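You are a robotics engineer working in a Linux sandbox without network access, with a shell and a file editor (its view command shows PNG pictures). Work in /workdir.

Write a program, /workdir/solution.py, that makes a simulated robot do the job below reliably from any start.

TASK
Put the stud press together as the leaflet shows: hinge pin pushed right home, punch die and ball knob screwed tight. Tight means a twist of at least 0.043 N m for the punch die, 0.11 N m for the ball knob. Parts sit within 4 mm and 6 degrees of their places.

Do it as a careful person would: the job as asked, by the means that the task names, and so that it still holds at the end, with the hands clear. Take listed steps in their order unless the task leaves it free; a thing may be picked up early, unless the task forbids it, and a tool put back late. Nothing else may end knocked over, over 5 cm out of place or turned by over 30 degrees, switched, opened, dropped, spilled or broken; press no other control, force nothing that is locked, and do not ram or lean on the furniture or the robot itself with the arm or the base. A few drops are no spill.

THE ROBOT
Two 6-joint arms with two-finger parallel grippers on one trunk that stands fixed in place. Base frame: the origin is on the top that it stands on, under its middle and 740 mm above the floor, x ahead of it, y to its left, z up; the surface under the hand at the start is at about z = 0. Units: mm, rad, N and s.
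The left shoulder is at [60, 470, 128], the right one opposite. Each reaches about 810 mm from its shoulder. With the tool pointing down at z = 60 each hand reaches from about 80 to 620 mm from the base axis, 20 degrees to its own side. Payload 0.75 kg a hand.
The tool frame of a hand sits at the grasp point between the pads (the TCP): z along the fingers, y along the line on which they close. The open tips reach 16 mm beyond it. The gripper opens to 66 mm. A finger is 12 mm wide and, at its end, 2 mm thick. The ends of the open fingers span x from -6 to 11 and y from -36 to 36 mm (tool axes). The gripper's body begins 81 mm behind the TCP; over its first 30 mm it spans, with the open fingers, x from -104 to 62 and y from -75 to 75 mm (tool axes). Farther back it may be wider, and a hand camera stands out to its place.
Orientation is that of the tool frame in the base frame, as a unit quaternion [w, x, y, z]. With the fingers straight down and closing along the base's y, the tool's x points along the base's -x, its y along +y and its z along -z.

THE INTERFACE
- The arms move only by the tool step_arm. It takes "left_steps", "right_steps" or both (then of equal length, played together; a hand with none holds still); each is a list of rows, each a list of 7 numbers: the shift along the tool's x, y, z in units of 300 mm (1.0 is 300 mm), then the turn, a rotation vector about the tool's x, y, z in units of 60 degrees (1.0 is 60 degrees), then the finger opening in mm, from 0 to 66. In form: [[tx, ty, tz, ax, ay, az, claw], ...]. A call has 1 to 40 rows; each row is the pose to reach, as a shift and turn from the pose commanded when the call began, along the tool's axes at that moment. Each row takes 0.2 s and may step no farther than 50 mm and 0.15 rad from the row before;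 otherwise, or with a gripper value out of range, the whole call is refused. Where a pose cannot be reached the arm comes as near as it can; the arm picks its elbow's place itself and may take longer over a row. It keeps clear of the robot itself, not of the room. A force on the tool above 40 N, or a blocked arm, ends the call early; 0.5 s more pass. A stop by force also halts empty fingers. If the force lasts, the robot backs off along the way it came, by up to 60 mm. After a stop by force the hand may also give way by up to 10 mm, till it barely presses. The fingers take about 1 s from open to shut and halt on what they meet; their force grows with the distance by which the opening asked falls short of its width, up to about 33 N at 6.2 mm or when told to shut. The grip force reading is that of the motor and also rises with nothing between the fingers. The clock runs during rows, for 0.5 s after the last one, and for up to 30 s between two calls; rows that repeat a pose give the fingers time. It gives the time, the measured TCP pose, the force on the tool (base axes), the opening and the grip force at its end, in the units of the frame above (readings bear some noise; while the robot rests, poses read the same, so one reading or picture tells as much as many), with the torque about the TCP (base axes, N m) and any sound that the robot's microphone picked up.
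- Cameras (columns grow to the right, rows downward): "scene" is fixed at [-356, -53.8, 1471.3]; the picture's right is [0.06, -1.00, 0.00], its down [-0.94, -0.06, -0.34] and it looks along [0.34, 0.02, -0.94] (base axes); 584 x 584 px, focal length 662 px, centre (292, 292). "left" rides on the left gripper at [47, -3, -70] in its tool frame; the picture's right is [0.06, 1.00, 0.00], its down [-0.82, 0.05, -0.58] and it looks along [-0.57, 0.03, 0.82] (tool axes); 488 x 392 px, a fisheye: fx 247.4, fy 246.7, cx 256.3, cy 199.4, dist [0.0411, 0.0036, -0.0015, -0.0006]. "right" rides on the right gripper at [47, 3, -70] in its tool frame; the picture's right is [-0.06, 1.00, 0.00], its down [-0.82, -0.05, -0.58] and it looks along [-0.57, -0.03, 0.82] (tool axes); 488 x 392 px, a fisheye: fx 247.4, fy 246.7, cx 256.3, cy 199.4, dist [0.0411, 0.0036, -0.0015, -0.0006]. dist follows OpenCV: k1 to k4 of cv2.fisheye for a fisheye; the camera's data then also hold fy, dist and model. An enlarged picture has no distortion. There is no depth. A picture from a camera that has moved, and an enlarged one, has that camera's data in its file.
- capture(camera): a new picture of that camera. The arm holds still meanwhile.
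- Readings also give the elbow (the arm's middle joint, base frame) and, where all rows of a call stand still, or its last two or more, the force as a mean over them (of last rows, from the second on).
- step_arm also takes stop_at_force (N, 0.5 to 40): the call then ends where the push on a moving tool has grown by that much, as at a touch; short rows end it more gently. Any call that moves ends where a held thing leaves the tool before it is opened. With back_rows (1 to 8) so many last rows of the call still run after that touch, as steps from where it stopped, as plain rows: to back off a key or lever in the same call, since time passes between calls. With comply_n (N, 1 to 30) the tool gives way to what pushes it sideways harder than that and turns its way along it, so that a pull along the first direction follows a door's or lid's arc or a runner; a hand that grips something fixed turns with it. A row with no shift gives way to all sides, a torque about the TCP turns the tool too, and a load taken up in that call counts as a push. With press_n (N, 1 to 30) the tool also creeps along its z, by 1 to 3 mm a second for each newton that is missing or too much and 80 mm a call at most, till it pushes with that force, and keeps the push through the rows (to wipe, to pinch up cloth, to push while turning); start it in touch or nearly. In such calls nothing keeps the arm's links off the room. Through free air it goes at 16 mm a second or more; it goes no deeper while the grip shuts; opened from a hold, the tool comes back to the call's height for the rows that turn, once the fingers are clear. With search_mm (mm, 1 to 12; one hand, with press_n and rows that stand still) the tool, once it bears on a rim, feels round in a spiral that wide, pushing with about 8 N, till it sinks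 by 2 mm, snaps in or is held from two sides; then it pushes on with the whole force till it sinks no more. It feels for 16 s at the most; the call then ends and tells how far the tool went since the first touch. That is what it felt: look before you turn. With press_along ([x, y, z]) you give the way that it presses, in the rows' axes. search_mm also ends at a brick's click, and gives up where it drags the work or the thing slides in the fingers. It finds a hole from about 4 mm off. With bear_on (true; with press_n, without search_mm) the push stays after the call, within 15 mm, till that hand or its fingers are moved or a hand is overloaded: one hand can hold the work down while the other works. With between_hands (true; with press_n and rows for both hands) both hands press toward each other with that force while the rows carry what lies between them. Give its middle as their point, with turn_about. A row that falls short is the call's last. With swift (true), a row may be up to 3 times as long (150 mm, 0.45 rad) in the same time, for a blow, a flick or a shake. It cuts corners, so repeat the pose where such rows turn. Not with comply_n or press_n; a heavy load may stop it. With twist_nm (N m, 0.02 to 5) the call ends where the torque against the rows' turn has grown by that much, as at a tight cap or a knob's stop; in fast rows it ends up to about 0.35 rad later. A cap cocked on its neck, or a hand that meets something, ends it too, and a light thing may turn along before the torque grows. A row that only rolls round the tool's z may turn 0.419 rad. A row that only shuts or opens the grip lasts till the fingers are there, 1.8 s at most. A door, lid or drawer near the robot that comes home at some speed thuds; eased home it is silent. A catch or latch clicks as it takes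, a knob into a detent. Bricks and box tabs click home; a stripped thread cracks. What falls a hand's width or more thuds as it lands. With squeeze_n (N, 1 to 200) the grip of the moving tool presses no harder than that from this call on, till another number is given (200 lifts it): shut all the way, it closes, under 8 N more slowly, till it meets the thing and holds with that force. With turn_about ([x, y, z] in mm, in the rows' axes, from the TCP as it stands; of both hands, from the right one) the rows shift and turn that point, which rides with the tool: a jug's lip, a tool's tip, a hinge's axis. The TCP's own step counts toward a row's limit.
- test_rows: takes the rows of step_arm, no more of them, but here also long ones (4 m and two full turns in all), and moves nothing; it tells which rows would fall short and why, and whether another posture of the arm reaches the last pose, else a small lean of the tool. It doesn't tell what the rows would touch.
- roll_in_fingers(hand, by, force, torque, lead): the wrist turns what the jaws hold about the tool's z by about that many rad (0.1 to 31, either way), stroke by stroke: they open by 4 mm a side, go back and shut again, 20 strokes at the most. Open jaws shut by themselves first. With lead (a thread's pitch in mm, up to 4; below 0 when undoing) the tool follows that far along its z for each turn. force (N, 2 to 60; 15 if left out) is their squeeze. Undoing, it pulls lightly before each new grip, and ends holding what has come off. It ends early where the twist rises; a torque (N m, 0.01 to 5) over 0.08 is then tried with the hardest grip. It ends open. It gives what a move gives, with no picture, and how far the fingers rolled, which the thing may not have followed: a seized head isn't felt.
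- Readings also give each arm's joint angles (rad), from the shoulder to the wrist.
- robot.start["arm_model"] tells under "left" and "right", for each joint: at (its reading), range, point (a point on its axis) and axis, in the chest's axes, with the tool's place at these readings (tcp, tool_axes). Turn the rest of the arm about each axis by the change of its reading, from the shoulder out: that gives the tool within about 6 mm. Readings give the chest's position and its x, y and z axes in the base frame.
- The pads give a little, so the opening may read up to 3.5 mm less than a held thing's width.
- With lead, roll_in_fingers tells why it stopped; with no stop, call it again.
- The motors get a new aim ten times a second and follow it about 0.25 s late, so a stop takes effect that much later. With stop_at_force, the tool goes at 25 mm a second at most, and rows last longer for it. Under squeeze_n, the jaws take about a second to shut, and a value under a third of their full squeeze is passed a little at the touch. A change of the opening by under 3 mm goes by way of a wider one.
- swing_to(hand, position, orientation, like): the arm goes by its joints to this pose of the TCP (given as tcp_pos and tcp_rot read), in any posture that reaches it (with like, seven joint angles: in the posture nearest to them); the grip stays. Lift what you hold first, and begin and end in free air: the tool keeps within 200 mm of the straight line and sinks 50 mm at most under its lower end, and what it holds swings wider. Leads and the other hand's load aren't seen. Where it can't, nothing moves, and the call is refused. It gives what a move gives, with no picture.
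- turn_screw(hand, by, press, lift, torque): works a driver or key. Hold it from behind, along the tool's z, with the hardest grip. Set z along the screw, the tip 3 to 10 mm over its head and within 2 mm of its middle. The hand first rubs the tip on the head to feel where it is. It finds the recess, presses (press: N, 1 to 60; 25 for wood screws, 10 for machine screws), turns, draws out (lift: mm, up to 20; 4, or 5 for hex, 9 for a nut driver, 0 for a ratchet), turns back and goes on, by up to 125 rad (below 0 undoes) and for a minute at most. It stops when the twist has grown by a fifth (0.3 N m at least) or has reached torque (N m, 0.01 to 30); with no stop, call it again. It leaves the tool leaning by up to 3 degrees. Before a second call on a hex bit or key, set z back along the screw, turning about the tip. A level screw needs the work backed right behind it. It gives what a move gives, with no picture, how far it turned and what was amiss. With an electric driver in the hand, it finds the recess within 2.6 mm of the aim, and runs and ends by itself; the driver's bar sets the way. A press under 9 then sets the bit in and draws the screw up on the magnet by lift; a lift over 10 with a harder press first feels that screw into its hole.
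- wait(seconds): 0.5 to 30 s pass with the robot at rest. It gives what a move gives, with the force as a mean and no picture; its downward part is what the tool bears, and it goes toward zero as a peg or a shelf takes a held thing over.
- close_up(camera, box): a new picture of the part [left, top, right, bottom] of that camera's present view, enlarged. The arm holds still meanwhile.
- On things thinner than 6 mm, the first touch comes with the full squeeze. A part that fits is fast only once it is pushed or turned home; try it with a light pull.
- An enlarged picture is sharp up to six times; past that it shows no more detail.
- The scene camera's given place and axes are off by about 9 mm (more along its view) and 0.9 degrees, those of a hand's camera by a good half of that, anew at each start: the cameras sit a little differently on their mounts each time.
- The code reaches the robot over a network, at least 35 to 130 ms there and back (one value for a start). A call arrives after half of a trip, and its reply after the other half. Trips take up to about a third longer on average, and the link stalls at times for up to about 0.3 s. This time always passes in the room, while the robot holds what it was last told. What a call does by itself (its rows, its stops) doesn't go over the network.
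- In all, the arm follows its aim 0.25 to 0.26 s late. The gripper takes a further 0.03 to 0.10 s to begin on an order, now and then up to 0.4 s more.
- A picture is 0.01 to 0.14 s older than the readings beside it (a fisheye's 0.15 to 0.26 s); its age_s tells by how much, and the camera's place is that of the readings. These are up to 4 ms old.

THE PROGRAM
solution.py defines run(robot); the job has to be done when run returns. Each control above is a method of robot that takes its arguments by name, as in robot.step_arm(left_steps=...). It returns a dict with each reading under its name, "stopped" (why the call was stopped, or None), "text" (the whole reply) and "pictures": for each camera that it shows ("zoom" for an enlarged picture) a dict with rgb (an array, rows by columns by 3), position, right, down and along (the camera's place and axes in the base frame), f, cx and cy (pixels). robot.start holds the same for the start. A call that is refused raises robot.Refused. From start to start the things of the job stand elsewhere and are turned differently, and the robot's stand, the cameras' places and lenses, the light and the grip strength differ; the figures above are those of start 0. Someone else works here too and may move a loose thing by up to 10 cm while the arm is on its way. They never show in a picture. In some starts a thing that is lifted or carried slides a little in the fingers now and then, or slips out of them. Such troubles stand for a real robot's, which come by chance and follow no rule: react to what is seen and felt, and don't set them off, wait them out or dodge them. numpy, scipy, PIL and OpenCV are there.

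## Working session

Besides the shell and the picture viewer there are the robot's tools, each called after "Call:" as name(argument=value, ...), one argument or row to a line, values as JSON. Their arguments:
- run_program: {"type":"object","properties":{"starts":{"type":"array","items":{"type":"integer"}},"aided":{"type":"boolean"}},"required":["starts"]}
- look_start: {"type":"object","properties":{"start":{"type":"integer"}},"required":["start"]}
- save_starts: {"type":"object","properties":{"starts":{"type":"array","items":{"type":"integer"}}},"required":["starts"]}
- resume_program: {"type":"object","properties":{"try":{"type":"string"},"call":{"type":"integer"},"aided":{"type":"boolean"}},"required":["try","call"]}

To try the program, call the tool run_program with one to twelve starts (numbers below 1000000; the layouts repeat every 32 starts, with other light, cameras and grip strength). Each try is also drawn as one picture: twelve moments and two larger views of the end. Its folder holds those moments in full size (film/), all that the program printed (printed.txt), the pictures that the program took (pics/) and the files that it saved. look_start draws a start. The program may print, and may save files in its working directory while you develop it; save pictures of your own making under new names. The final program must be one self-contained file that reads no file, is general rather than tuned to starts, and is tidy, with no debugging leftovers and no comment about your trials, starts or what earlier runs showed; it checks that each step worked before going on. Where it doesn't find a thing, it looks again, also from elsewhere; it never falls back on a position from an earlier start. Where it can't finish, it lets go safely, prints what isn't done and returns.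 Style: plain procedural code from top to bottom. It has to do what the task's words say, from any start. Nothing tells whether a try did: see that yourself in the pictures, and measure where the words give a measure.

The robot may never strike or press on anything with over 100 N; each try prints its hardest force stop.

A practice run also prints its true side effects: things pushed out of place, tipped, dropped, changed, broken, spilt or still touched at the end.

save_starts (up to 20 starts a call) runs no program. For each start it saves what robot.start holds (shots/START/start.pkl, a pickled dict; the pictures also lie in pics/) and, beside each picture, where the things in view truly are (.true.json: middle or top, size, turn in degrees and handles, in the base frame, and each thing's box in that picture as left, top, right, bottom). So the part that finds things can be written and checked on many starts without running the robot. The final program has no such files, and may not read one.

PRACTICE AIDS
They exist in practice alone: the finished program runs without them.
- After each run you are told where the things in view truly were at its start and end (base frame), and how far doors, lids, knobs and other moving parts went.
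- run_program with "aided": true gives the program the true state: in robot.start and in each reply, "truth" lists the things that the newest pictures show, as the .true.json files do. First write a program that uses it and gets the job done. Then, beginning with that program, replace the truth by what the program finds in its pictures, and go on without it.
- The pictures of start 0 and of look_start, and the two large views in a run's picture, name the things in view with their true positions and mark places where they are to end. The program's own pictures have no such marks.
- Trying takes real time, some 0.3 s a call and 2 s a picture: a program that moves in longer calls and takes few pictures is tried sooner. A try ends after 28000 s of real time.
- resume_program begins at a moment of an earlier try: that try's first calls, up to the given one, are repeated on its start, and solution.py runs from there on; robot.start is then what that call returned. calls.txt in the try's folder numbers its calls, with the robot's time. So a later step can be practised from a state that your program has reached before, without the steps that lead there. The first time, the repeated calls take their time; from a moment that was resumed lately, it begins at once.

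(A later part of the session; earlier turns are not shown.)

```bash
cd /workdir && cat src/e_things.py src/f_motion.py
```

```text
# ---------------------------------------------------------------- the things and the room

# The frame's axes: x to its front, y to its left, z up the ram's axis from the table.
SIDEWAYS = aimed(-EY, EX)
ANVIL_TOP, HEAD_BOTTOM, HEAD_TOP = 35.1, 99.9, 149.7
HINGE = np.array([-53.6, 0.0, 198.3])
FRAME_MIDDLE = shift(-35, 0, 0)
CHEEK = [(-38, 148), arc(HINGE[0], HINGE[2], 12.9, 3, 177, 15), (-69.4, 148)]
FRAME = [prism([arc(37, 34, 18, 0, 90, 15), arc(-107, 34, 18, 90, 180, 15), arc(-107, -34, 18, 180, 270, 15),
                arc(37, -34, 18, 270, 360, 15)], 1.8, 15.4, bevel=2),
         prism([(-119.2, 12), (-48.9, 12), (-72, 35.8), (-74, 43.8), arc(-58, 92.1, 16, 180, 100, 20), (-16.3, 114),
                (-16.3, 149.4), arc(-81, 119.4, 30, 90, 175, 17)], -15.1, 15.1, SIDEWAYS, 1),
         rod(18.8, HEAD_BOTTOM, HEAD_TOP, bevel=0.6),
         prism(CHEEK, 5.4, 15.3, SIDEWAYS, 0.5), prism(CHEEK, -15.3, -5.4, SIDEWAYS, 0.5)]
FRAME_OUTLINE = shape(FRAME, 4, tint=blue)
FRAME_HOLES = [(5.4, shift(0, 0, ANVIL_TOP)), (8.4, shift(0, 0, HEAD_TOP)), (8.4, aimed(-EZ, EX, HEAD_BOTTOM * EZ))]
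FRAME_HOLES += [(4.1, aimed(side * EY, EX, HINGE + side * 15.3 * EY)) for side in (-1, 1)]

# A round part's z is its axis, with the end that is low or goes in first at 0; the knob's 0 is its middle.
# The lever's origin is its eye; its x points to the bend and its y to the side to which it bends.
STUD = aimed(heading(30 * DEG), EZ, (186.3, 62.7, 0))
LEVER = [arc(0, 0, 10.1, 90, 270, 15), (80.8, -10), (189.8, 56.6), (182.8, 68.8), (75.1, 10)]


def tray(x, y):
    """The floor and the rim of a tray with these half sizes."""
    rims = [((-x, -y), (4.5 - x, y)), ((x - 4.5, -y), (x, y)), ((-x, -y), (x, 4.5 - y)), ((-x, y - 4.5), (x, y))]
    return [block((-x, -y, 0), (x, y, 6))] + [block((*a, 0), (*b, 11)) for a, b in rims]


MODELS = {
    "frame": shape(FRAME + [rod(17.8, 15, ANVIL_TOP)], 2.5, FRAME_HOLES, inner=True),
    "cup": shape([rod(5, 0, 16, bevel=1.2), rod(11, 15, 28.8, bevel=0.8)], 1.5, inner=True, colour=brass),
    "spring": shape([rod(11.2, 0, 29.6, bevel=1.2)], 1.5, [(8.9, shift(0, 0, 28.4)), (8.9, aimed(-EZ, EX, 1.2 * EZ))],
                    colour=grey),
    "ram": shape([rod(8, 0, 88.5, bevel=0.8), rod(13.6, 87.7, 95.8, bevel=0.6)], 2, inner=True, colour=grey),
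    "punch": shape([rod(7.55, 1, 21, bevel=0.2), rod(2.95, 20, 30, bevel=0.8)], 1.2, inner=True, colour=brass),
    "pin": shape([rod(3.9, 0, 41, bevel=2), rod(7.85, 38.6, 56.2, bevel=0.6)], 1.5, inner=True, colour=grey),
    "knob": shape([rod(16.45, -16.45, 16.45, bevel=16.44)], 2, colour=red),
    "lever": shape([prism(LEVER, -5, 5), rod(3.85, -1, 11, STUD, 1)], 3,
                   [(4.2, shift(0, 0, 5)), (4.2, aimed(-EZ, EX, -5 * EZ))], inner=True, colour=grey),
    "die tray": shape(tray(112.5, 80) + [block((-40, -60, 6), (80, 60, 46)), block((-95, -20, 6), (-65, 20, 14))], 5,
                      [(8.4, shift(55, 35, 46)), (4.4, shift(55, -35, 46)), (7.9, shift(-80, 0, 14))], inner=True),
    "lever tray": shape(tray(140, 95) + [block((x - 5, -62, 6), (x + 5, 62, 18)) for x in (-50, 80)]
                        + [rod(3, 6, 18, shift(-92, 55, 0))], 6, inner=True),
    "leaflet": shape([prism([(0, 0), (193, 0), (147, 267), (140, 267)], -210, 210, SIDEWAYS)], 5,
                     tint=white, colour=white),
}

TABLE = [block((-900, -1200, -300), (1200, 1200, 0))]
ROOM = [block((-900, 600, 0), (1200, 1200, 1500)), block((660, -1200, 0), (1200, 1200, 1500)),
        rod(48, 0, 75), rod(27, 0, 1500)]
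ROOM += [rod(radius, 0, height, standing(*SHOULDER[hand][:2])) for hand in HANDS
         for radius, height in ((112, 25), (70, 170))]

# Until they are found, these things count as filling all the room that they may take.
UNSEEN = {"frame": [block((40, -150, 0), (350, 170, 215))], "die tray": [block((-100, 0, 0), (350, 420, 105))],
          "lever tray": [block((-100, -400, 0), (350, 0, 45))],
          "leaflet": [prism([(285, 0), (600, 0), (600, 270), (430, 270)], -360, 360, SIDEWAYS)]}

world = {}


def obstacles(skip=(), unseen=True):
    """The solids of the room and of the things on the table."""
    solids = ROOM + TABLE * ("table" not in skip)
    solids += [solid for name in UNSEEN if unseen and name not in world for solid in UNSEEN[name]]
    return solids + [solid for name, T in world.items() if name not in skip for solid in placed(MODELS[name]["solids"], T)]


def hand_limbs(opening):
    """The hand as tapered rods in the tool's axes: two ends and two radii each."""
    limbs = [((x, -62, -80), (x, 62, -80), 15, 15) for x in (-8, 8)]
    limbs += [((0, -42, -108), (0, 42, -108), 27, 27), ((0, 0, -125), (0, 0, -200), 36, 42),
              ((25, 0, -89), (51, 0, -87), 7, 14), ((-42, 0, -128), (-84, 0, -122), 18, 31)]
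    for side in (-1, 1):
        tip, root = side * (opening / 2 + 1.2), side * (opening / 2 + 17)
        limbs += [((4 * x, tip, 14), (17 * x, root, -55), 2, 10) for x in (-1, 0, 1)]
    return limbs


def hand_balls(opening):
    balls = []
    for a, b, ra, rb in hand_limbs(opening):
        count = int(norm(np.subtract(a, b)) / (0.6 * (ra + rb))) + 2
        balls.append(np.linspace((*a, ra), (*b, rb), count))
    return np.vstack(balls)


def finger_solids(gap):
    """The two fingers, a little enlarged, in the tool's axes."""
    return [block((-6.5 - 0.28 * up, gap / 2 - 0.5, 17 - up), (6.5 + 0.28 * up, gap / 2 + 3 + 0.4 * up, 25 - up), T)
            for up in (8, 16, 24, 32, 40, 48, 56, 64, 72, 80) for T in (np.eye(4), turn(EZ, np.pi))]


def limb_solid(a, b, radius):
    T = aimed(np.subtract(b, a), (0.3, 0.5, 0.7), a)
    return rod(radius, -radius, norm(np.subtract(b, a)) + radius, T, radius - 0.1)


def arm_solids(hand):
    """The arm where it stands, with what it holds."""
    arm = arms[hand]
    elbow, wrist, T = arm_points(hand, arm.q + arm.errors[JOINT_LINKS])
    solids = [limb_solid(a, b, (ra + 2 * rb) / 3) for a, b, ra, rb in hand_limbs(arm.gap)]
    if arm.held:
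        solids += placed(MODELS[arm.held]["solids"], arm.grip)
    return placed(solids, T) + [limb_solid(SHOULDER[hand], elbow, 42), limb_solid(elbow, wrist, 42)]


def other(hand):
    return HANDS[1 - HANDS.index(hand)]


def surroundings(hand, skip=()):
    return obstacles(skip) + ([] if other(hand) in skip else arm_solids(other(hand)))


def clearance(hand, q, solids, opening=None, load=None):
    """How far the arm keeps from the solids in each posture, up to 30 mm.

    `load` is the name of a held thing and its pose in the tool's axes.
    """
    elbow, wrist, T = arm_points(hand, np.atleast_2d(q) + arms[hand].errors[JOINT_LINKS])
    balls = hand_balls(arms[hand].opening if opening is None else opening)
    if load:
        rim = MODELS[load[0]]["edges"][:, :3]
        balls = np.vstack([balls, np.pad(apply(load[1], rim[::len(rim) // 60 + 1]), ((0, 0), (0, 1)))])
    share = np.linspace(0, 1, 8)[:, None]
    links = [elbow[:, None] + (wrist - elbow)[:, None] * share,
             elbow[:, None] + (SHOULDER[hand] - elbow)[:, None] * share[1:4]]
    points = np.concatenate([apply(T, balls[:, :3])] + links, 1)
    radii = np.append(balls[:, 3], [42.0] * 11)
    gaps = np.zeros(points.shape[:2])
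    for group, far in ((radii <= 10, 40), (radii > 10, 72)):
        gaps[:, group] = distance_to(solids, points[:, group].reshape(-1, 3), far).reshape(len(T), -1)
    return np.minimum((gaps - radii).min(1), 30)


# ---------------------------------------------------------------- moving

class Setback(Exception):
    """A step did not work out."""


# Half the width of the band within which friction holds each joint, a little understated.
BAND = np.array([4.5, 5.5, 6.5, 3.0, 2.5, 3.5]) * 1e-3
link = SimpleNamespace(robot=None, dice=np.random.default_rng(0))


def take_readings(reply):
    for hand, arm in arms.items():
        arm.q = motor_angles(hand, reply)
        arm.gap, arm.squeeze = reply[hand + "_finger_gap"], reply[hand + "_finger_force"]
        arm.force, arm.torque = np.array(reply[hand + "_contact_force"]), np.array(reply[hand + "_torque"])
    return reply


def rows_between(start, poses, opening):
    steps = inv(start) @ poses
    return np.column_stack([steps[:, :3, 3] / 300, rotvec(steps) / (60 * DEG), [opening] * len(steps)]).tolist()


def drive(hand, path, opening=None, rest=0, lean=False, **options):
    """Leads the motors through the postures of `path`, one a row, taking up each joint's friction.

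    The path counts from where the arm stands; with `lean`, from where it was last sent,
    so that a push on something stays on.
    """
    arm = arms[hand]
    arm.opening = float(np.clip(arm.opening if opening is None else opening, 0, 66))
    arm.goal = arm.goal if lean else arm.q
    path = list(path) or [arm.goal]
    path += path[-1:] * rest
    for first in range(0, len(path), 40):
        aims, plays, before = [arm.goal + arm.play * BAND], [], arm.goal
        for q in path[first:first + 40]:
            plays.append(np.clip((plays or [arm.play])[-1] + (q - before) / 5e-4, -1, 1))
            aims.append(q + plays[-1] * BAND)
            before = q
        poses = ideal_pose(hand, np.array(aims))
        rows = rows_between(poses[0], poses[1:], arm.opening)
        reply = take_readings(link.robot.step_arm(**{hand + "_steps": rows}, **options))
        arm.goal, arm.play = before, plays[-1]
        if reply["stopped"]:
            arm.goal, arm.play = arm.q, np.zeros(6)
            break
    return reply


def paced(hand, corners, pace=1.0):
    """Rows along straight lines in joint space that start and end gently."""
    fine = np.vstack([corners[:1]] + [np.linspace(a, b, 41)[1:] for a, b in zip(corners, corners[1:])])
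    poses = ideal_pose(hand, fine)
    steps = offset(poses[:-1], poses[1:])
    cost = np.max([norm(steps[:, :3]) / 38, norm(steps[:, 3:]) / 0.115, np.abs(np.diff(fine, axis=0)).max(1) / 0.17], 0)
    done = np.append(0, np.cumsum(cost / pace + 1e-9))
    count = int(done[-1] + 2.2)
    speed = np.minimum(np.minimum(np.arange(count) + 1, count - np.arange(count)) / 2.5, 1)
    marks = np.cumsum(speed) / speed.sum() * done[-1]
    return np.stack([np.interp(marks, done, column) for column in fine.T], 1)


def find_route(hand, start, end, solids):
    """Corners of a way through joint space that keeps clear of the solids, or None."""
    arm = arms[hand]
    load = (arm.held, arm.grip) if arm.held else None
    room = min(joint_room(hand, start), 0) - 0.03
    ends = clearance(hand, [start, end], solids, load=load)
    scale = np.array([600, 600, 500, 220, 220, 110])

    def free(a, b):
        q = np.linspace(a, b, int(norm((b - a) * scale) / 16) + 2)
        need = np.min([np.full(len(q), 22), ends[0] - 1.5 + 0.08 * norm((q - start) * scale),
                       ends[1] - 1.5 + 0.08 * norm((q - end) * scale)], 0)
        return np.all(joint_room(hand, q) > room) and np.all(clearance(hand, q, solids, load=load) > need)

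    if free(start, end):
        return [start, end]
    trees = [[[start]], [[end]]]
    for count in range(500):
        grown, facing = trees[count % 2], trees[1 - count % 2]
        base = grown[link.dice.integers(len(grown))]
        raised = ideal_pose(hand, base[-1])
        if count % 6 < 4:
            raised[:3, 3] += link.dice.normal((0, 0, 60), 40) - raised[:3, 2] * link.dice.uniform(0, 70)
            q = ideal_joints(hand, raised)
        else:
            q = base[-1] + (link.dice.uniform(JOINT_LOW, JOINT_HIGH) - base[-1]) * link.dice.uniform(0.1, 0.5)
        if free(base[-1], q):
            grown.append(base + [q])
            for branch in sorted(facing, key=lambda way: norm((way[-1] - q) * scale))[:2]:
                if free(q, branch[-1]):
                    route = grown[-1] + branch[::-1]
                    route = route[::-1] if count % 2 else route
                    for i in range(len(route) - 2, 0, -1):
                        if free(route[i - 1], route[i + 1]):
                            del route[i]
                    return route
    return None


def follow_route(hand, route, opening=None, rest=0):
    reply = drive(hand, paced(hand, np.array(route)), opening, rest)
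    if reply["stopped"]:
        raise Setback(f"the {hand} arm was stopped on its way: {reply['stopped']}")


def travel(hand, target, skip=(), **options):
    """Goes to a pose through free air."""
    route = find_route(hand, arms[hand].q, exact_joints(hand, target), surroundings(hand, skip))
    if route is None:
        raise Setback(f"the {hand} arm has no free way")
    follow_route(hand, route, **options)


def line(hand, start, end, step, pivot=np.eye(4)):
    """Postures in which a point of the tool goes straight from one pose to another."""
    a, b = start @ pivot, end @ pivot
    d = offset(a, b)
    count = int(max(norm(d[:3]) / step, norm(d[3:]) / min(0.1, step / 150))) + 1
    return [exact_joints(hand, between(a, b, (k + 1) / count) @ inv(pivot)) for k in range(count)]


def slide(hand, target, step=10.0, lean=False, pivot=np.eye(4), **options):
    """Goes straight to a pose, by so many mm a row."""
    start = tool_pose(hand, arms[hand].goal if lean else None)
    return drive(hand, line(hand, start, target, step, pivot), lean=lean, **options)


def settle(hand, target, within=0.8, tries=6, weights=(1, 1, 1)):
    """Corrects the arm until the TCP rests at the target, leaving alone the joints that are right."""
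    arm = arms[hand]
    aim = exact_joints(hand, target)
    for _ in range(tries):
        reached, rates = chain_pose(hand, arm.q, arm.errors)
        miss = offset(reached, target)
        if norm(miss[:3] * weights) < within and norm(miss[3:]) < 0.012 * max(within, 1):
            return True
        rates = rates[:, JOINT_LINKS] * np.append(weights, [60] * 3)[:, None]
        moving = np.abs(aim - arm.q) * norm(rates.T) > np.array([2.0, 2.0, 1.6, 0, 0, 0]) * within
        step = np.zeros(6)
        step[moving] = np.linalg.lstsq(rates[:, moving], rates @ (aim - arm.q), rcond=0.05)[0]
        step[np.abs(step) * norm(rates.T) < 0.3 * within] = 0
        drive(hand, np.linspace(arm.q, arm.q + np.clip(step, -0.06, 0.06), 3)[1:])
    return norm(offset(tool_pose(hand), target)[:3] * weights) < within


def set_fingers(hand, opening, lean=False, **options):
    return drive(hand, [], opening, rest=2, lean=lean, **options)


def moved(T, x=0.0, y=0.0, z=0.0):
    """T shifted along the base's axes."""
    return shift(x, y, z) @ T


def back(T, distance):
    """T drawn back along its own z."""
    return T @ shift(0, 0, -distance)


def posture_cost(hand, q):
    """Grows toward the ends of the joints' ranges, a straight wrist and a stretched arm."""
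    room = joint_room(hand, q)
    cost = 12 * ramp(room, 0.35, 0) ** 2 + 6 * ramp(q[..., 4], 0.7, 0.2) + 4 * ramp(q[..., 2], 1.2, 0.5)
    return np.where(room > 0, cost + 0.4 * np.abs(q[..., 3]) + 0.2 * np.abs(q[..., 5]), np.inf)


def rate_poses(hand, poses, solids, opening=None, load=None, want=15.0, need=2.0):
    """The cost of each row of poses that the arm has to pass in turn; infinite where it cannot."""
    q = rough_joints(hand, poses)
    cost = posture_cost(hand, q).max(1)
    cost[np.abs(np.diff(q, axis=1)).max((1, 2), initial=0) > 1.5] = np.inf
    gap = np.full(len(q), 30.0)
    for k in range(q.shape[1]):
        i = np.flatnonzero(np.isfinite(cost) & (gap > need))
        if len(i):
            gap[i] = np.minimum(gap[i], clearance(hand, q[i, k], solids, opening, load))
    return np.where(gap > need, cost + 20 * ramp(gap, want, need) ** 2, np.inf)


def park(hand):
    side = np.sign(SHOULDER[hand][1])
    travel(hand, aimed(-EZ, -heading(-0.5 * side), (270, 360 * side, 300)))
```

```bash
cd /workdir && cat src/g_sight.py
```

```text
# ---------------------------------------------------------------- looking, and learning the arms' errors

CAMERA = shift(47, 0, -70) @ turn(EY, -35 * DEG) @ turn(EZ, np.pi / 2)
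ARM_NOISE = np.diag([0.25] * 3 + [0.0012] * 3) ** 2
survey = SimpleNamespace(sightings=[], stands=[], doubt=np.diag(np.tile(ARM_DOUBT, 2) ** 2))


def as_view(hand, picture):
    """A picture with the posture in which it was taken."""
    arm = arms[hand]
    told = pose(np.stack([picture["right"], picture["down"], picture["along"]], 1), picture["position"])
    lens = {key: picture[key] for key in ("f", "fy", "cx", "cy", "dist", "model") if key in picture}
    if not hasattr(arm, "mount"):
        arm.mount = inv(ideal_pose(hand, arm.q)) @ pose(rotation(rotvec(told)), told[:3, 3])
        arm.lens, arm.size = lens, np.array(picture["rgb"].shape[1::-1])
    return dict(rgb=balanced(picture["rgb"], arm.greens), lens=lens, hand=hand, q=arm.q, gap=arm.gap)


def snap(hand):
    return as_view(hand, link.robot.capture(camera=hand)["pictures"][hand])


def zoom(hand, point, radius):
    """An enlarged picture of a ball round the point."""
    arm = arms[hand]
    X = apply(inv(tool_pose(hand) @ mount_pose(hand)), point)
    half = np.clip(arm.lens["f"] * radius / norm(X), 42, 190)
    middle = np.clip(project(dict(lens=arm.lens), X), half, arm.size - half)
    box = np.round([*middle - half, *middle + half]).tolist()
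    return as_view(hand, link.robot.close_up(camera=hand, box=box)["pictures"]["zoom"])


def mount_pose(hand):
    return nudge(arms[hand].mount, arms[hand].errors[-6:])


def camera_pose(view):
    return tool_pose(view["hand"], view["q"]) @ mount_pose(view["hand"])


def camera_rates(view, point):
    """The camera's pose, and how each of the arm's errors moves a point that it sees."""
    T, rates = chain_pose(view["hand"], view["q"], arms[view["hand"]].errors)
    camera = T @ mount_pose(view["hand"])
    from_camera = carry(point - camera[:3, 3])
    rates = np.hstack([carry(point - T[:3, 3]) @ rates, from_camera @ np.kron(np.eye(2), T[:3, :3])])
    both = np.zeros((6, len(survey.doubt)))
    first = HANDS.index(view["hand"]) * len(ARM_DOUBT)
    both[:, first:first + len(ARM_DOUBT)] = rates
    return camera, both, from_camera @ ARM_NOISE @ from_camera.T


def stand_rates(index):
    """How x, y and yaw of one of the frame's stands move it."""
    rates = np.zeros((6, len(survey.doubt)))
    rates[[0, 1, 5], 2 * len(ARM_DOUBT) + 3 * index + np.arange(3)] = 1
    return rates


def new_stand(T, mm, rad):
    """Notes that the frame now stands near T."""
    survey.stands.append(np.array([T[0, 3], T[1, 3], azimuth(T[:3, 0])]))
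    survey.doubt = np.pad(survey.doubt, (0, 3))
    survey.doubt[-3:, -3:] = np.diag([mm, mm, rad]) ** 2
    world["frame"] = standing(T[0, 3], T[1, 3], 0, azimuth(T[:3, 0]))


def adjust():
    """Finds the errors of both arms and the frame's stands that explain all sightings best."""
    belief = 1 / np.append(np.tile(ARM_DOUBT, 2), [100, 100, 1] * len(survey.stands)) ** 2
    for _ in range(4):
        A = np.diag(belief)
        b = -belief * np.pad(np.append(*(arms[hand].errors for hand in HANDS)), (0, 3 * len(survey.stands)))
        for seen in survey.sightings:
            x, y, yaw = survey.stands[seen["stand"]]
            T = standing(x, y, 0, yaw)
            camera, rates, noise = camera_rates(seen, T[:3, 3])
            rates = stand_rates(seen["stand"]) - rates
            miss = offset(T, camera @ seen["pose"])
            weight = np.linalg.solve(np.eye(6) + seen["gained"] @ noise, seen["gained"])
            weight = weight / (1 + seen.get("misfit", 0) / 30)
            A, b = A + rates.T @ weight @ rates, b + rates.T @ weight @ miss
            seen["terms"] = rates, miss, weight
        survey.doubt = np.linalg.inv(A)
        step = survey.doubt @ b
        for seen in survey.sightings:
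            rates, miss, weight = seen.pop("terms")
            seen["misfit"] = (miss - rates @ step) @ weight @ (miss - rates @ step)
        for hand, part in zip(HANDS, step[:2 * len(ARM_DOUBT)].reshape(2, -1)):
            arms[hand].errors = arms[hand].errors + part
        survey.stands = list(survey.stands + step[2 * len(ARM_DOUBT):].reshape(-1, 3))
    x, y, yaw = survey.stands[-1]
    world["frame"] = standing(x, y, 0, yaw)


def screens(view, skip=()):
    """What may hide a thing in the view: the fingers, the other arm and the known things."""
    solids = placed(finger_solids(view["gap"]), tool_pose(view["hand"], view["q"])) + ROOM[2:]
    for name, T in world.items():
        if name not in skip:
            solids += placed(MODELS[name]["solids"], T)
    return solids + arm_solids(other(view["hand"]))


def outline_score(view, camera, tinted, model, T, shifts, reach):
    """For T moved by each shift: how much more of the tint lies just inside its outline than outside."""
    points, _, out = contour(model, apply(inv(T), camera[:3, 3]))
    every = len(points) // 100 + 1
    points, out = apply(T, points[::every]), out[::every] @ T[:3, :3].T
    sides = points + shifts[:, None] + np.reshape([-reach, reach], (2, 1, 1, 1)) * out
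    uv = project(view, apply(inv(camera), sides.reshape(-1, 3)).reshape(sides.shape))
    inside, outside = sample(tinted, uv)
    return np.mean((inside - outside) * in_picture(view, uv[1]), -1)


def grid(span, pitch, T=np.eye(4)):
    """Shifts that cover a square in the xy plane of T."""
    steps = np.arange(-(span // pitch), span // pitch + 1) * pitch
    return np.stack(np.meshgrid(steps, steps, 0), -1).reshape(-1, 3) @ T[:3, :3].T


def fit_frame(view, T):
    """Fits the frame's outline in the view, starting from T. Returns a sighting."""
    camera, rates, noise = camera_rates(view, T[:3, 3])
    rates = stand_rates(len(survey.stands) - 1) - rates
    doubt = 2 * (rates @ survey.doubt @ rates.T + noise)
    middle = apply(T, (-40, 0, 100))
    spread = np.sqrt(np.trace((carry(middle - T[:3, 3]) @ doubt @ carry(middle - T[:3, 3]).T)[:3, :3]))
    if spread > 4:
        shifts = grid(min(2 * spread, 45), 3, aimed(middle - camera[:3, 3], (0.3, 0.5, 0.7)))
        tinted = cv2.GaussianBlur(blue(view["rgb"]), (0, 0), 1.5)
        T = moved(T, *shifts[outline_score(view, camera, tinted, FRAME_OUTLINE, T, shifts, 4).argmax()])
    reaches = [reach for reach in (11, 8, 6, 6, 4) if reach < 2 * spread + 3] + [3, 2.5, 1.5]
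    T, gained, share = fit_edges([view], [camera], [screens(view, ["frame"])], FRAME_OUTLINE, T, doubt, reaches)
    miss = offset(world["frame"], T)
    surprise = miss @ gained @ np.linalg.solve(np.eye(6) + doubt @ gained, miss)
    return dict(hand=view["hand"], q=view["q"], pose=inv(camera) @ T, gained=gained, share=share,
                stand=len(survey.stands) - 1, good=share > 0.6 and surprise < 25)


def sight_frame(view):
    """Learns from the frame's outline in the view. Tells whether it was where it should be."""
    seen = fit_frame(view, world["frame"])
    if seen["good"]:
        survey.sightings.append(seen)
        adjust()
    return seen["good"]


def search_frame(view):
    """Looks for the frame all over the middle of the table and, if it is there, takes that as its stand."""
    camera, tinted = camera_pose(view), cv2.GaussianBlur(blue(view["rgb"]), (0, 0), 2.0)
    found = []
    for yaw in np.arange(0, 360, 10) * DEG:
        T = standing(200, 0, 0, yaw) @ inv(FRAME_MIDDLE)
        for span, pitch in ((140, 10), (16, 4)):
            shifts = grid(span, pitch)
            scores = outline_score(view, camera, tinted, FRAME_OUTLINE, T, shifts, 3 + pitch / 3)
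            T = moved(T, *shifts[scores.argmax()])
        found.append((scores.max(), T))
    new_stand(T, 20, 0.12)
    fits = []
    for _, T in sorted(found, key=lambda item: -item[0])[:6]:
        world["frame"] = T
        fits.append((fit_frame(view, T), T))
    seen, T = max(fits, key=lambda fit: fit[0]["share"] * fit[0]["good"])
    survey.stands[-1][:] = T[0, 3], T[1, 3], azimuth(T[:3, 0])
    if seen["good"] and seen["share"] > 0.7:
        survey.sightings.append(seen)
        adjust()
        return True
    del world["frame"]
    return False


def viewpoints(hand, target, distances, elevations, count=300, above=6.0):
    """Random tool poses whose camera shows the target so many degrees above its axis, and what each costs."""
    dice = link.dice
    rise = dice.uniform(*elevations, count) * DEG
    away = heading(dice.uniform(-np.pi, np.pi, count)) * np.cos(rise)[:, None] + np.outer(np.sin(rise), EZ)
    away[:, :2] += 0.3 * unit(SHOULDER[hand] - target)[..., :2] * np.cos(rise)[:, None]
    eyes = target + unit(away) * dice.uniform(*distances, (count, 1))
    poses = aimed(target - eyes, dice.normal(size=(count, 3)), eyes) @ turn(EX, -above * DEG) @ inv(CAMERA)
    load = (arms[hand].held, arms[hand].grip) if arms[hand].held else None
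    cost = rate_poses(hand, poses[:, None], surroundings(hand), load=load, want=30, need=20)
    cost += 1.5 * np.abs(rough_joints(hand, poses) - arms[hand].q).max(1)
    return poses[np.isfinite(cost)], cost[np.isfinite(cost)]


def go_to_best(hand, poses, cost, **options):
    """Travels to the cheapest pose that there is a way to, and tells which it was."""
    for i in np.argsort(cost)[:6]:
        if np.isfinite(cost[i]):
            end = exact_joints(hand, poses[i])
            route = find_route(hand, arms[hand].q, end, surroundings(hand))
            if route:
                follow_route(hand, route, **options)
                return i
    raise Setback(f"the {hand} arm has no free way")


def study_frame(hand, count):
    """Looks at the frame from the sides that tell most about the arm's errors. Tells how often it fitted."""
    fitted = 0
    for _ in range(count):
        middle = apply(world["frame"], (-40, 0, 100))
        poses, cost = viewpoints(hand, middle, (230, 300), (10, 65))
        for i, T in enumerate(poses):
            _, rates, noise = camera_rates(dict(hand=hand, q=rough_joints(hand, T)), middle)
            rates = stand_rates(len(survey.stands) - 1) - rates
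            cost[i] -= 2.5 * np.linalg.slogdet(rates @ survey.doubt @ rates.T + 2 * noise)[1]
        go_to_best(hand, poses, cost, rest=2)
        fitted += sight_frame(snap(hand))
    return fitted


def find_frame(hand):
    """Looks at the middle of the table, from one side after another, until the frame is found."""
    world.pop("frame", None)
    for _ in range(6):
        go_to_best(hand, *viewpoints(hand, np.array([200, 0, 90]), (330, 380), (30, 50)), rest=2)
        if search_frame(snap(hand)):
            return
    raise Setback("the frame was not found")
```

```bash
cd /workdir && cat src/h_search.py src/i_hold.py
```

```text
# ---------------------------------------------------------------- finding things

CELL = 2.4
PLAN_X, PLAN_Y = np.arange(-140, 480, CELL), np.arange(-450, 480, CELL)
SIDES = {"left": ((-60, 345), (0, 440)), "right": ((-100, 330), (-390, 0))}
SWEEP_ABOVE, SWEEP_WIDTH = 19.0, 0.48


def sight_worth(sight):
    """How much a view is worth for a spot on the table, by its steepness and nearness."""
    return ramp(unit(sight)[..., 2], 0.5, 0.8) * ramp(norm(sight), 560, 300)


def sweep(hand, views, side):
    """Looks down on the part of a side of the table that the views show least. Tells how much was unseen."""
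    spots = np.stack(np.meshgrid(*(np.arange(*span, 13.0) for span in SIDES[side]), 14), -1).reshape(-1, 3)
    solids = ROOM[2:] + [solid for name, T in world.items() for solid in placed(MODELS[name]["solids"], T)]
    spots = spots[distance_to(solids, spots, 10) > 1]
    need = np.ones(len(spots))
    for view in views:
        camera = camera_pose(view)
        shown = in_picture(view, project(view, apply(inv(camera), spots)), 15)
        shown &= ray_depth(screens(view), camera[:3, 3], spots) > 1
        need *= 1 - 0.75 * shown * sight_worth(camera[:3, 3] - spots)
    targets = spots[link.dice.choice(len(spots), 400, p=need ** 2 / np.sum(need ** 2))]
    poses, cost = viewpoints(hand, targets, (260, 320), (58, 88), 400, SWEEP_ABOVE)
    poses, cost = poses[np.argsort(cost)[:60]], np.sort(cost)[:60]
    axes, gain = poses @ CAMERA @ turn(EX, SWEEP_ABOVE * DEG), []
    for axis in axes:
        X = apply(inv(axis), spots)
        shown = (np.abs(X[:, :2]).max(1) < SWEEP_WIDTH * X[:, 2]) & (ray_depth(solids, axis[:3, 3], spots) > 1)
        gain.append(np.sum(need ** 2 * shown * sight_worth(axis[:3, 3] - spots)))
    best = go_to_best(hand, poses, cost - 25 * np.array(gain) / max(gain, default=1), opening=66, rest=2)
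    views.append(zoom(hand, apply(axes[best], 300 * EZ), 300 * SWEEP_WIDTH))
    return np.mean(need > 0.5)


def unexplained(view, name):
    """A coarse picture of how far the view is free, and a mask without the edges of known things."""
    rows, columns = view["rgb"].shape[:2]
    uv = np.stack(np.meshgrid(np.arange(0, columns, 4), np.arange(0, rows, 4)), -1)
    camera, solids = camera_pose(view), screens(view, [name])
    eye = camera[:3, 3]
    depth = ray_depth(solids, eye, apply(camera, pixel_rays(view, uv).reshape(-1, 3))).reshape(uv.shape[:2])
    heed = np.ones((rows, columns), np.float32)
    for known, T in world.items():
        if known != name:
            points, along, _ = contour(MODELS[known], apply(inv(T), eye))
            shown = ray_depth(solids, eye, apply(T, points)) > 0.98
            strokes = points[shown, None] + np.array([[-2.5], [2.5]]) * along[shown, None]
            strokes = project(view, apply(inv(camera) @ T, strokes))
            cv2.polylines(heed, np.int32(strokes[np.abs(strokes).max((1, 2)) < 999].round()), False, 0, 4)
    return np.minimum(depth, 3000).astype(np.float32), heed


def plan(views, masks, height, colour):
    """What the views agree on at this height: twelve layers of level edges, and one of the colour."""
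    points = np.stack(np.meshgrid(PLAN_X, PLAN_Y, height), -1).reshape(len(PLAN_Y), -1, 3)
    total, weights = np.zeros((13, *points.shape[:2]), np.float32), np.full(points.shape[:2], 0.3, np.float32)
    for view, (depth, heed) in zip(views, masks):
        camera = camera_pose(view)
        uv, sight = project(view, apply(inv(camera), points)), camera[:3, 3] - points
        weight = sight_worth(sight) * in_picture(view, uv) * (sample(depth, uv / 4) > norm(sight) - 8)
        rows, columns = np.nonzero(weight)
        if len(rows):
            rows, columns = slice(rows.min(), rows.max() + 1), slice(columns.min(), columns.max() + 1)
            uv, weight = uv[rows, columns], weight[rows, columns]
            uv = cv2.warpAffine(uv, 2 * np.eye(2, 3), (2 * uv.shape[1], 2 * len(uv)), borderMode=cv2.BORDER_REPLICATE)
            rgb = sample(cv2.blur(view["rgb"], (3, 3)), uv)
            total[:12, rows, columns] += edge_layers(rgb, 2, sample(heed, uv))[:, ::2, ::2] * weight
            total[12, rows, columns] += (colour(rgb[::2, ::2]) if colour else 1) * weight
            weights[rows, columns] += weight
    return np.pad(total / weights, ((0, 0), (100, 100), (100, 100)))


def ground_heights(skip):
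    """The height of the known things over each cell of the plan."""
    cells = np.stack(np.meshgrid(PLAN_X, PLAN_Y, 0), -1).reshape(-1, 3)
    depth = ray_depth(obstacles(skip, False), 1e6 * EZ, cells)
    return np.float32(1e6 * (1 - depth)).reshape(len(PLAN_Y), -1)


def plan_search(name, views, rests, heights, count):
    """The likeliest poses of a thing, with their scores: one of its `rests`, on ground of one of the heights."""
    model, masks, plans = MODELS[name], [unexplained(view, name) for view in views], {}
    ground, reach = ground_heights([name]), 2 * round(0.6 * model["radius"] / CELL) + 1
    lowest, highest = cv2.erode(ground, np.ones((3, 3))), cv2.dilate(ground, np.ones((reach, reach)))

    def lookup(point, layer):
        height = 4 + 6 * round((point[2] - 4) / 6)
        if height not in plans:
            plans[height] = plan(views, masks, height, model.get("colour"))
        row, column = 100 + round(point[1] / CELL), 100 + round(point[0] / CELL)
        return plans[height][layer, row:row + len(PLAN_Y), column:column + len(PLAN_X)]

    best, which = np.zeros(ground.shape), np.zeros(ground.shape, int)
    poses = [(moved(T, z=height), height) for height in heights for T in rests]
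    for index, (T, height) in enumerate(poses):
        points, along, out = contour(model, apply(inv(T), 1e5 * EZ))
        points, along, out = apply(T, points), along @ T[:3, :3].T, out @ T[:3, :3].T
        keep = np.flatnonzero((np.abs(along[:, 2]) < 0.9) & (points[:, 2] < 110 + height))
        keep = keep[np.argsort(azimuth(points[keep] - points[keep].mean(0)))][::len(keep) // 60 + 1]
        sectors = [np.mean([lookup(points[i], layer_of(out[i])) for i in part], 0) for part in np.array_split(keep, 6)]
        inside = np.mean([lookup(points[i] - 3 * out[i], 12) for i in keep[::3]], 0)
        score = np.mean(np.sqrt(np.maximum(sectors, 0)), 0) ** 2 * (0.1 + 0.9 * inside)
        score *= (lowest < height + 3) & (highest > height - 3)
        which[score > best] = index
        best = np.maximum(best, score)
    peaks = np.argwhere(best >= cv2.dilate(best, np.ones((7, 7))))
    peaks = peaks[np.argsort(-best[tuple(peaks.T)])[:count]]
    return [(best[j, i], moved(poses[which[j, i]][0], PLAN_X[i], PLAN_Y[j])) for j, i in peaks]


def outline_match(view, camera, solids, model, T, shifts, mm):
    """For T moved by each shift: the sum of the edges within so many mm of its outline, and their count."""
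    eye, back = camera[:3, 3], inv(camera)
    scale = min(1.0, round(2 / (mm * pixels_per_mm(view, camera, apply(T, model["middle"]))), 1) or 0.1)
    if scale not in view.setdefault("layers", {}):
        small = cv2.resize(view["rgb"], None, fx=scale, fy=scale, interpolation=cv2.INTER_AREA)
        view["layers"][scale] = edge_layers(small, 2)
    layers = view["layers"][scale]
    points, along, _ = contour(model, apply(inv(T), eye))
    every = len(points) // 120 + 1
    points, along = apply(T, points[::every]), along[::every] @ T[:3, :3].T
    uv = project(view, apply(back, points))
    keep = in_picture(view, uv) & (ray_depth(solids, eye, points) > 0.98)
    layer = (layer_of(project(view, apply(back, points + along)) - uv)[keep] + 6) % 12
    uv = project(view, apply(back, (points[keep] + shifts[:, None]).reshape(-1, 3))).reshape(len(shifts), -1, 2)
    at = np.clip((uv + 0.5) * scale, 0, np.array(layers.shape[:0:-1]) - 1).astype(int)
    return np.sum(layers[layer, at[..., 1], at[..., 0]], 1), keep.sum()


def home_in(name, views, guesses, shifts, doubt, cameras=None, slack=1.0):
    """Fits a thing in the views, from the best of all guesses and shifts. Returns its pose and the share found."""
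    model, cameras = MODELS[name], cameras or [camera_pose(view) for view in views]
    solids, starts = [screens(view, [name]) for view in views], []
    for T in guesses:
        sums, counts = zip(*(outline_match(*seen, model, T, shifts, 1.6) for seen in zip(views, cameras, solids)))
        scores = np.sum(sums, 0) / (sum(counts) + 20)
        starts.append((scores.max(), moved(T, *shifts[scores.argmax()])))
    fits = [fit_edges(views, cameras, solids, model, T, doubt, (2.5, 1.8, 1.2, 0.8, 0.6), slack)
            for _, T in sorted(starts, key=lambda start: -start[0])[:3]]
    T, _, share = max(fits, key=lambda fit: fit[2])
    return T, share


def resting(name, tilt, height, step=360):
    """Poses of a thing tilted about its y with its middle over the origin, turned in steps of so many degrees."""
    T = turn(EY, tilt * DEG) @ shift(*-MODELS[name]["middle"])
    return list(shift(0, 0, height) @ turn(EZ, np.arange(0, 360, step) * DEG) @ T)


# How each thing rests, on ground of which heights.
RESTS = {"die tray": (list(turn(EZ, np.arange(0, 360, 4) * DEG)), [0]),
         "lever tray": (list(turn(EZ, np.arange(0, 360, 4) * DEG)), [0]),
         "lever": (resting("lever", 0, 5, 3), [18]), "ram": ([np.eye(4)], [0, 6]), "punch": ([np.eye(4)], [0, 6]),
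         "cup": ([shift(0, 0, -15)], [46]), "spring": ([np.eye(4)], [46]), "knob": ([shift(0, 0, 15)], [0, 6]),
         "pin": (resting("pin", 87, 7, 12), [0, 6, 10])}


def rest_doubt(name):
    """How far a thing that was seen roughly may be from where it seemed to be."""
    lean = 0.15 if name == "pin" else 0.004
    return np.diag([4, 4, 3 if name == "pin" else 1.2, lean, lean, 0.12]) ** 2


def near_poses(name, T):
    """T and the same turned a little about the thing's middle."""
    middle = pose(p=apply(T, MODELS[name]["middle"]))
    yaws = (0, -2, 2) if MODELS[name]["radius"] > 80 else (0, -6, 6) if abs(T[2, 2]) < 0.7 else (0,)
    tilts = (0, -12, 12) if name == "pin" else (0,)
    level = unit(np.cross(EZ, T[:3, 2]))
    return [middle @ turn(EZ, yaw * DEG) @ turn(level, tilt * DEG) @ inv(middle) @ T for yaw in yaws for tilt in tilts]


def showing(views, name, T, count):
    """The views that show the most of a thing at T."""
    rim, worth = apply(T, MODELS[name]["edges"][::len(MODELS[name]["edges"]) // 40 + 1, :3]), []
    for view in views:
        camera = camera_pose(view)
        shown = in_picture(view, project(view, apply(inv(camera), rim)))
        shown &= ray_depth(screens(view, [name]), camera[:3, 3], rim) > 0.98
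        worth.append(shown.mean() * np.sqrt(pixels_per_mm(view, camera, rim.mean(0))))
    return [views[i] for i in np.argsort(worth)[::-1][:count] if worth[i] > 0.3 * max(worth)]


def spot(name, views, rests, heights):
    """Where the views show a thing: the candidates with their scores, the best first."""
    found = []
    for score, T in plan_search(name, views, rests, heights, 1 if "tray" in name else 5):
        best = showing(views, name, T, 4)
        if score > 0.04 and best:
            T, share = home_in(name, best, near_poses(name, T), grid(4, 1.3), rest_doubt(name))
            found.append((score * share ** 2, score, share, T))
    return sorted(found, key=lambda item: -item[0])


# ---------------------------------------------------------------- taking and holding

SPINS = turn(EZ, np.arange(0, 360, 10) * DEG)


def round_grasps(height, leans, short):
    """Tool poses in a round part's axes: at that height on its axis, leaning from it by each angle.

    A lean above 0 has the camera on the upper side. The TCP stays `short` mm before the axis.
    """
    return shift(0, 0, height) @ turn(EY, np.pi + np.asarray(leans) * DEG) @ shift(0, 0, -short)


def choose_grasp(hand, name, grasps, opening, width, place, ways=(0,), skip=(), spins=SPINS):
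    """The tool pose in which to take a part, so that it can also be brought to its place.

    `place` is where the part has to go, from each of the `ways` (mm along its axis).
    """
    solids, later = surroundings(hand, [name]), obstacles([name, *skip])
    best, best_cost = None, np.inf
    for grasp in grasps:
        tools = world[name] @ spins @ grasp
        cost = rate_poses(hand, np.stack([tools, back(tools, 20), back(tools, 45)], 1), solids, opening, want=8, need=0.5)
        if cost.min() < best_cost:
            tools_there = place @ spins[:, None] @ shift(0, 0, np.array(ways)) @ grasp
            cost += rate_poses(hand, tools_there, later, width + 8, want=8, need=0.5).min()
        if cost.min() < best_cost:
            best, best_cost = tools[cost.argmin()], cost.min()
    return best, best_cost


def take(hand, name, tool, opening, **options):
    """Closes the fingers on a part at this tool pose."""
    arm = arms[hand]
    travel(hand, back(tool, 45), opening=opening)
    settle(hand, back(tool, 45), 2.5, 2)
    slide(hand, back(tool, 8), 10)
    settle(hand, back(tool, 8), 1.2, 3)
    slide(hand, tool, 4)
    settle(hand, tool, 1.0, 3)
    before = tool_pose(hand)
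    drive(hand, [], 0, rest=1, **options)
    arm.held, arm.grip = name, inv(before) @ world.pop(name)
    arm.grip[1, 3] = 0
```

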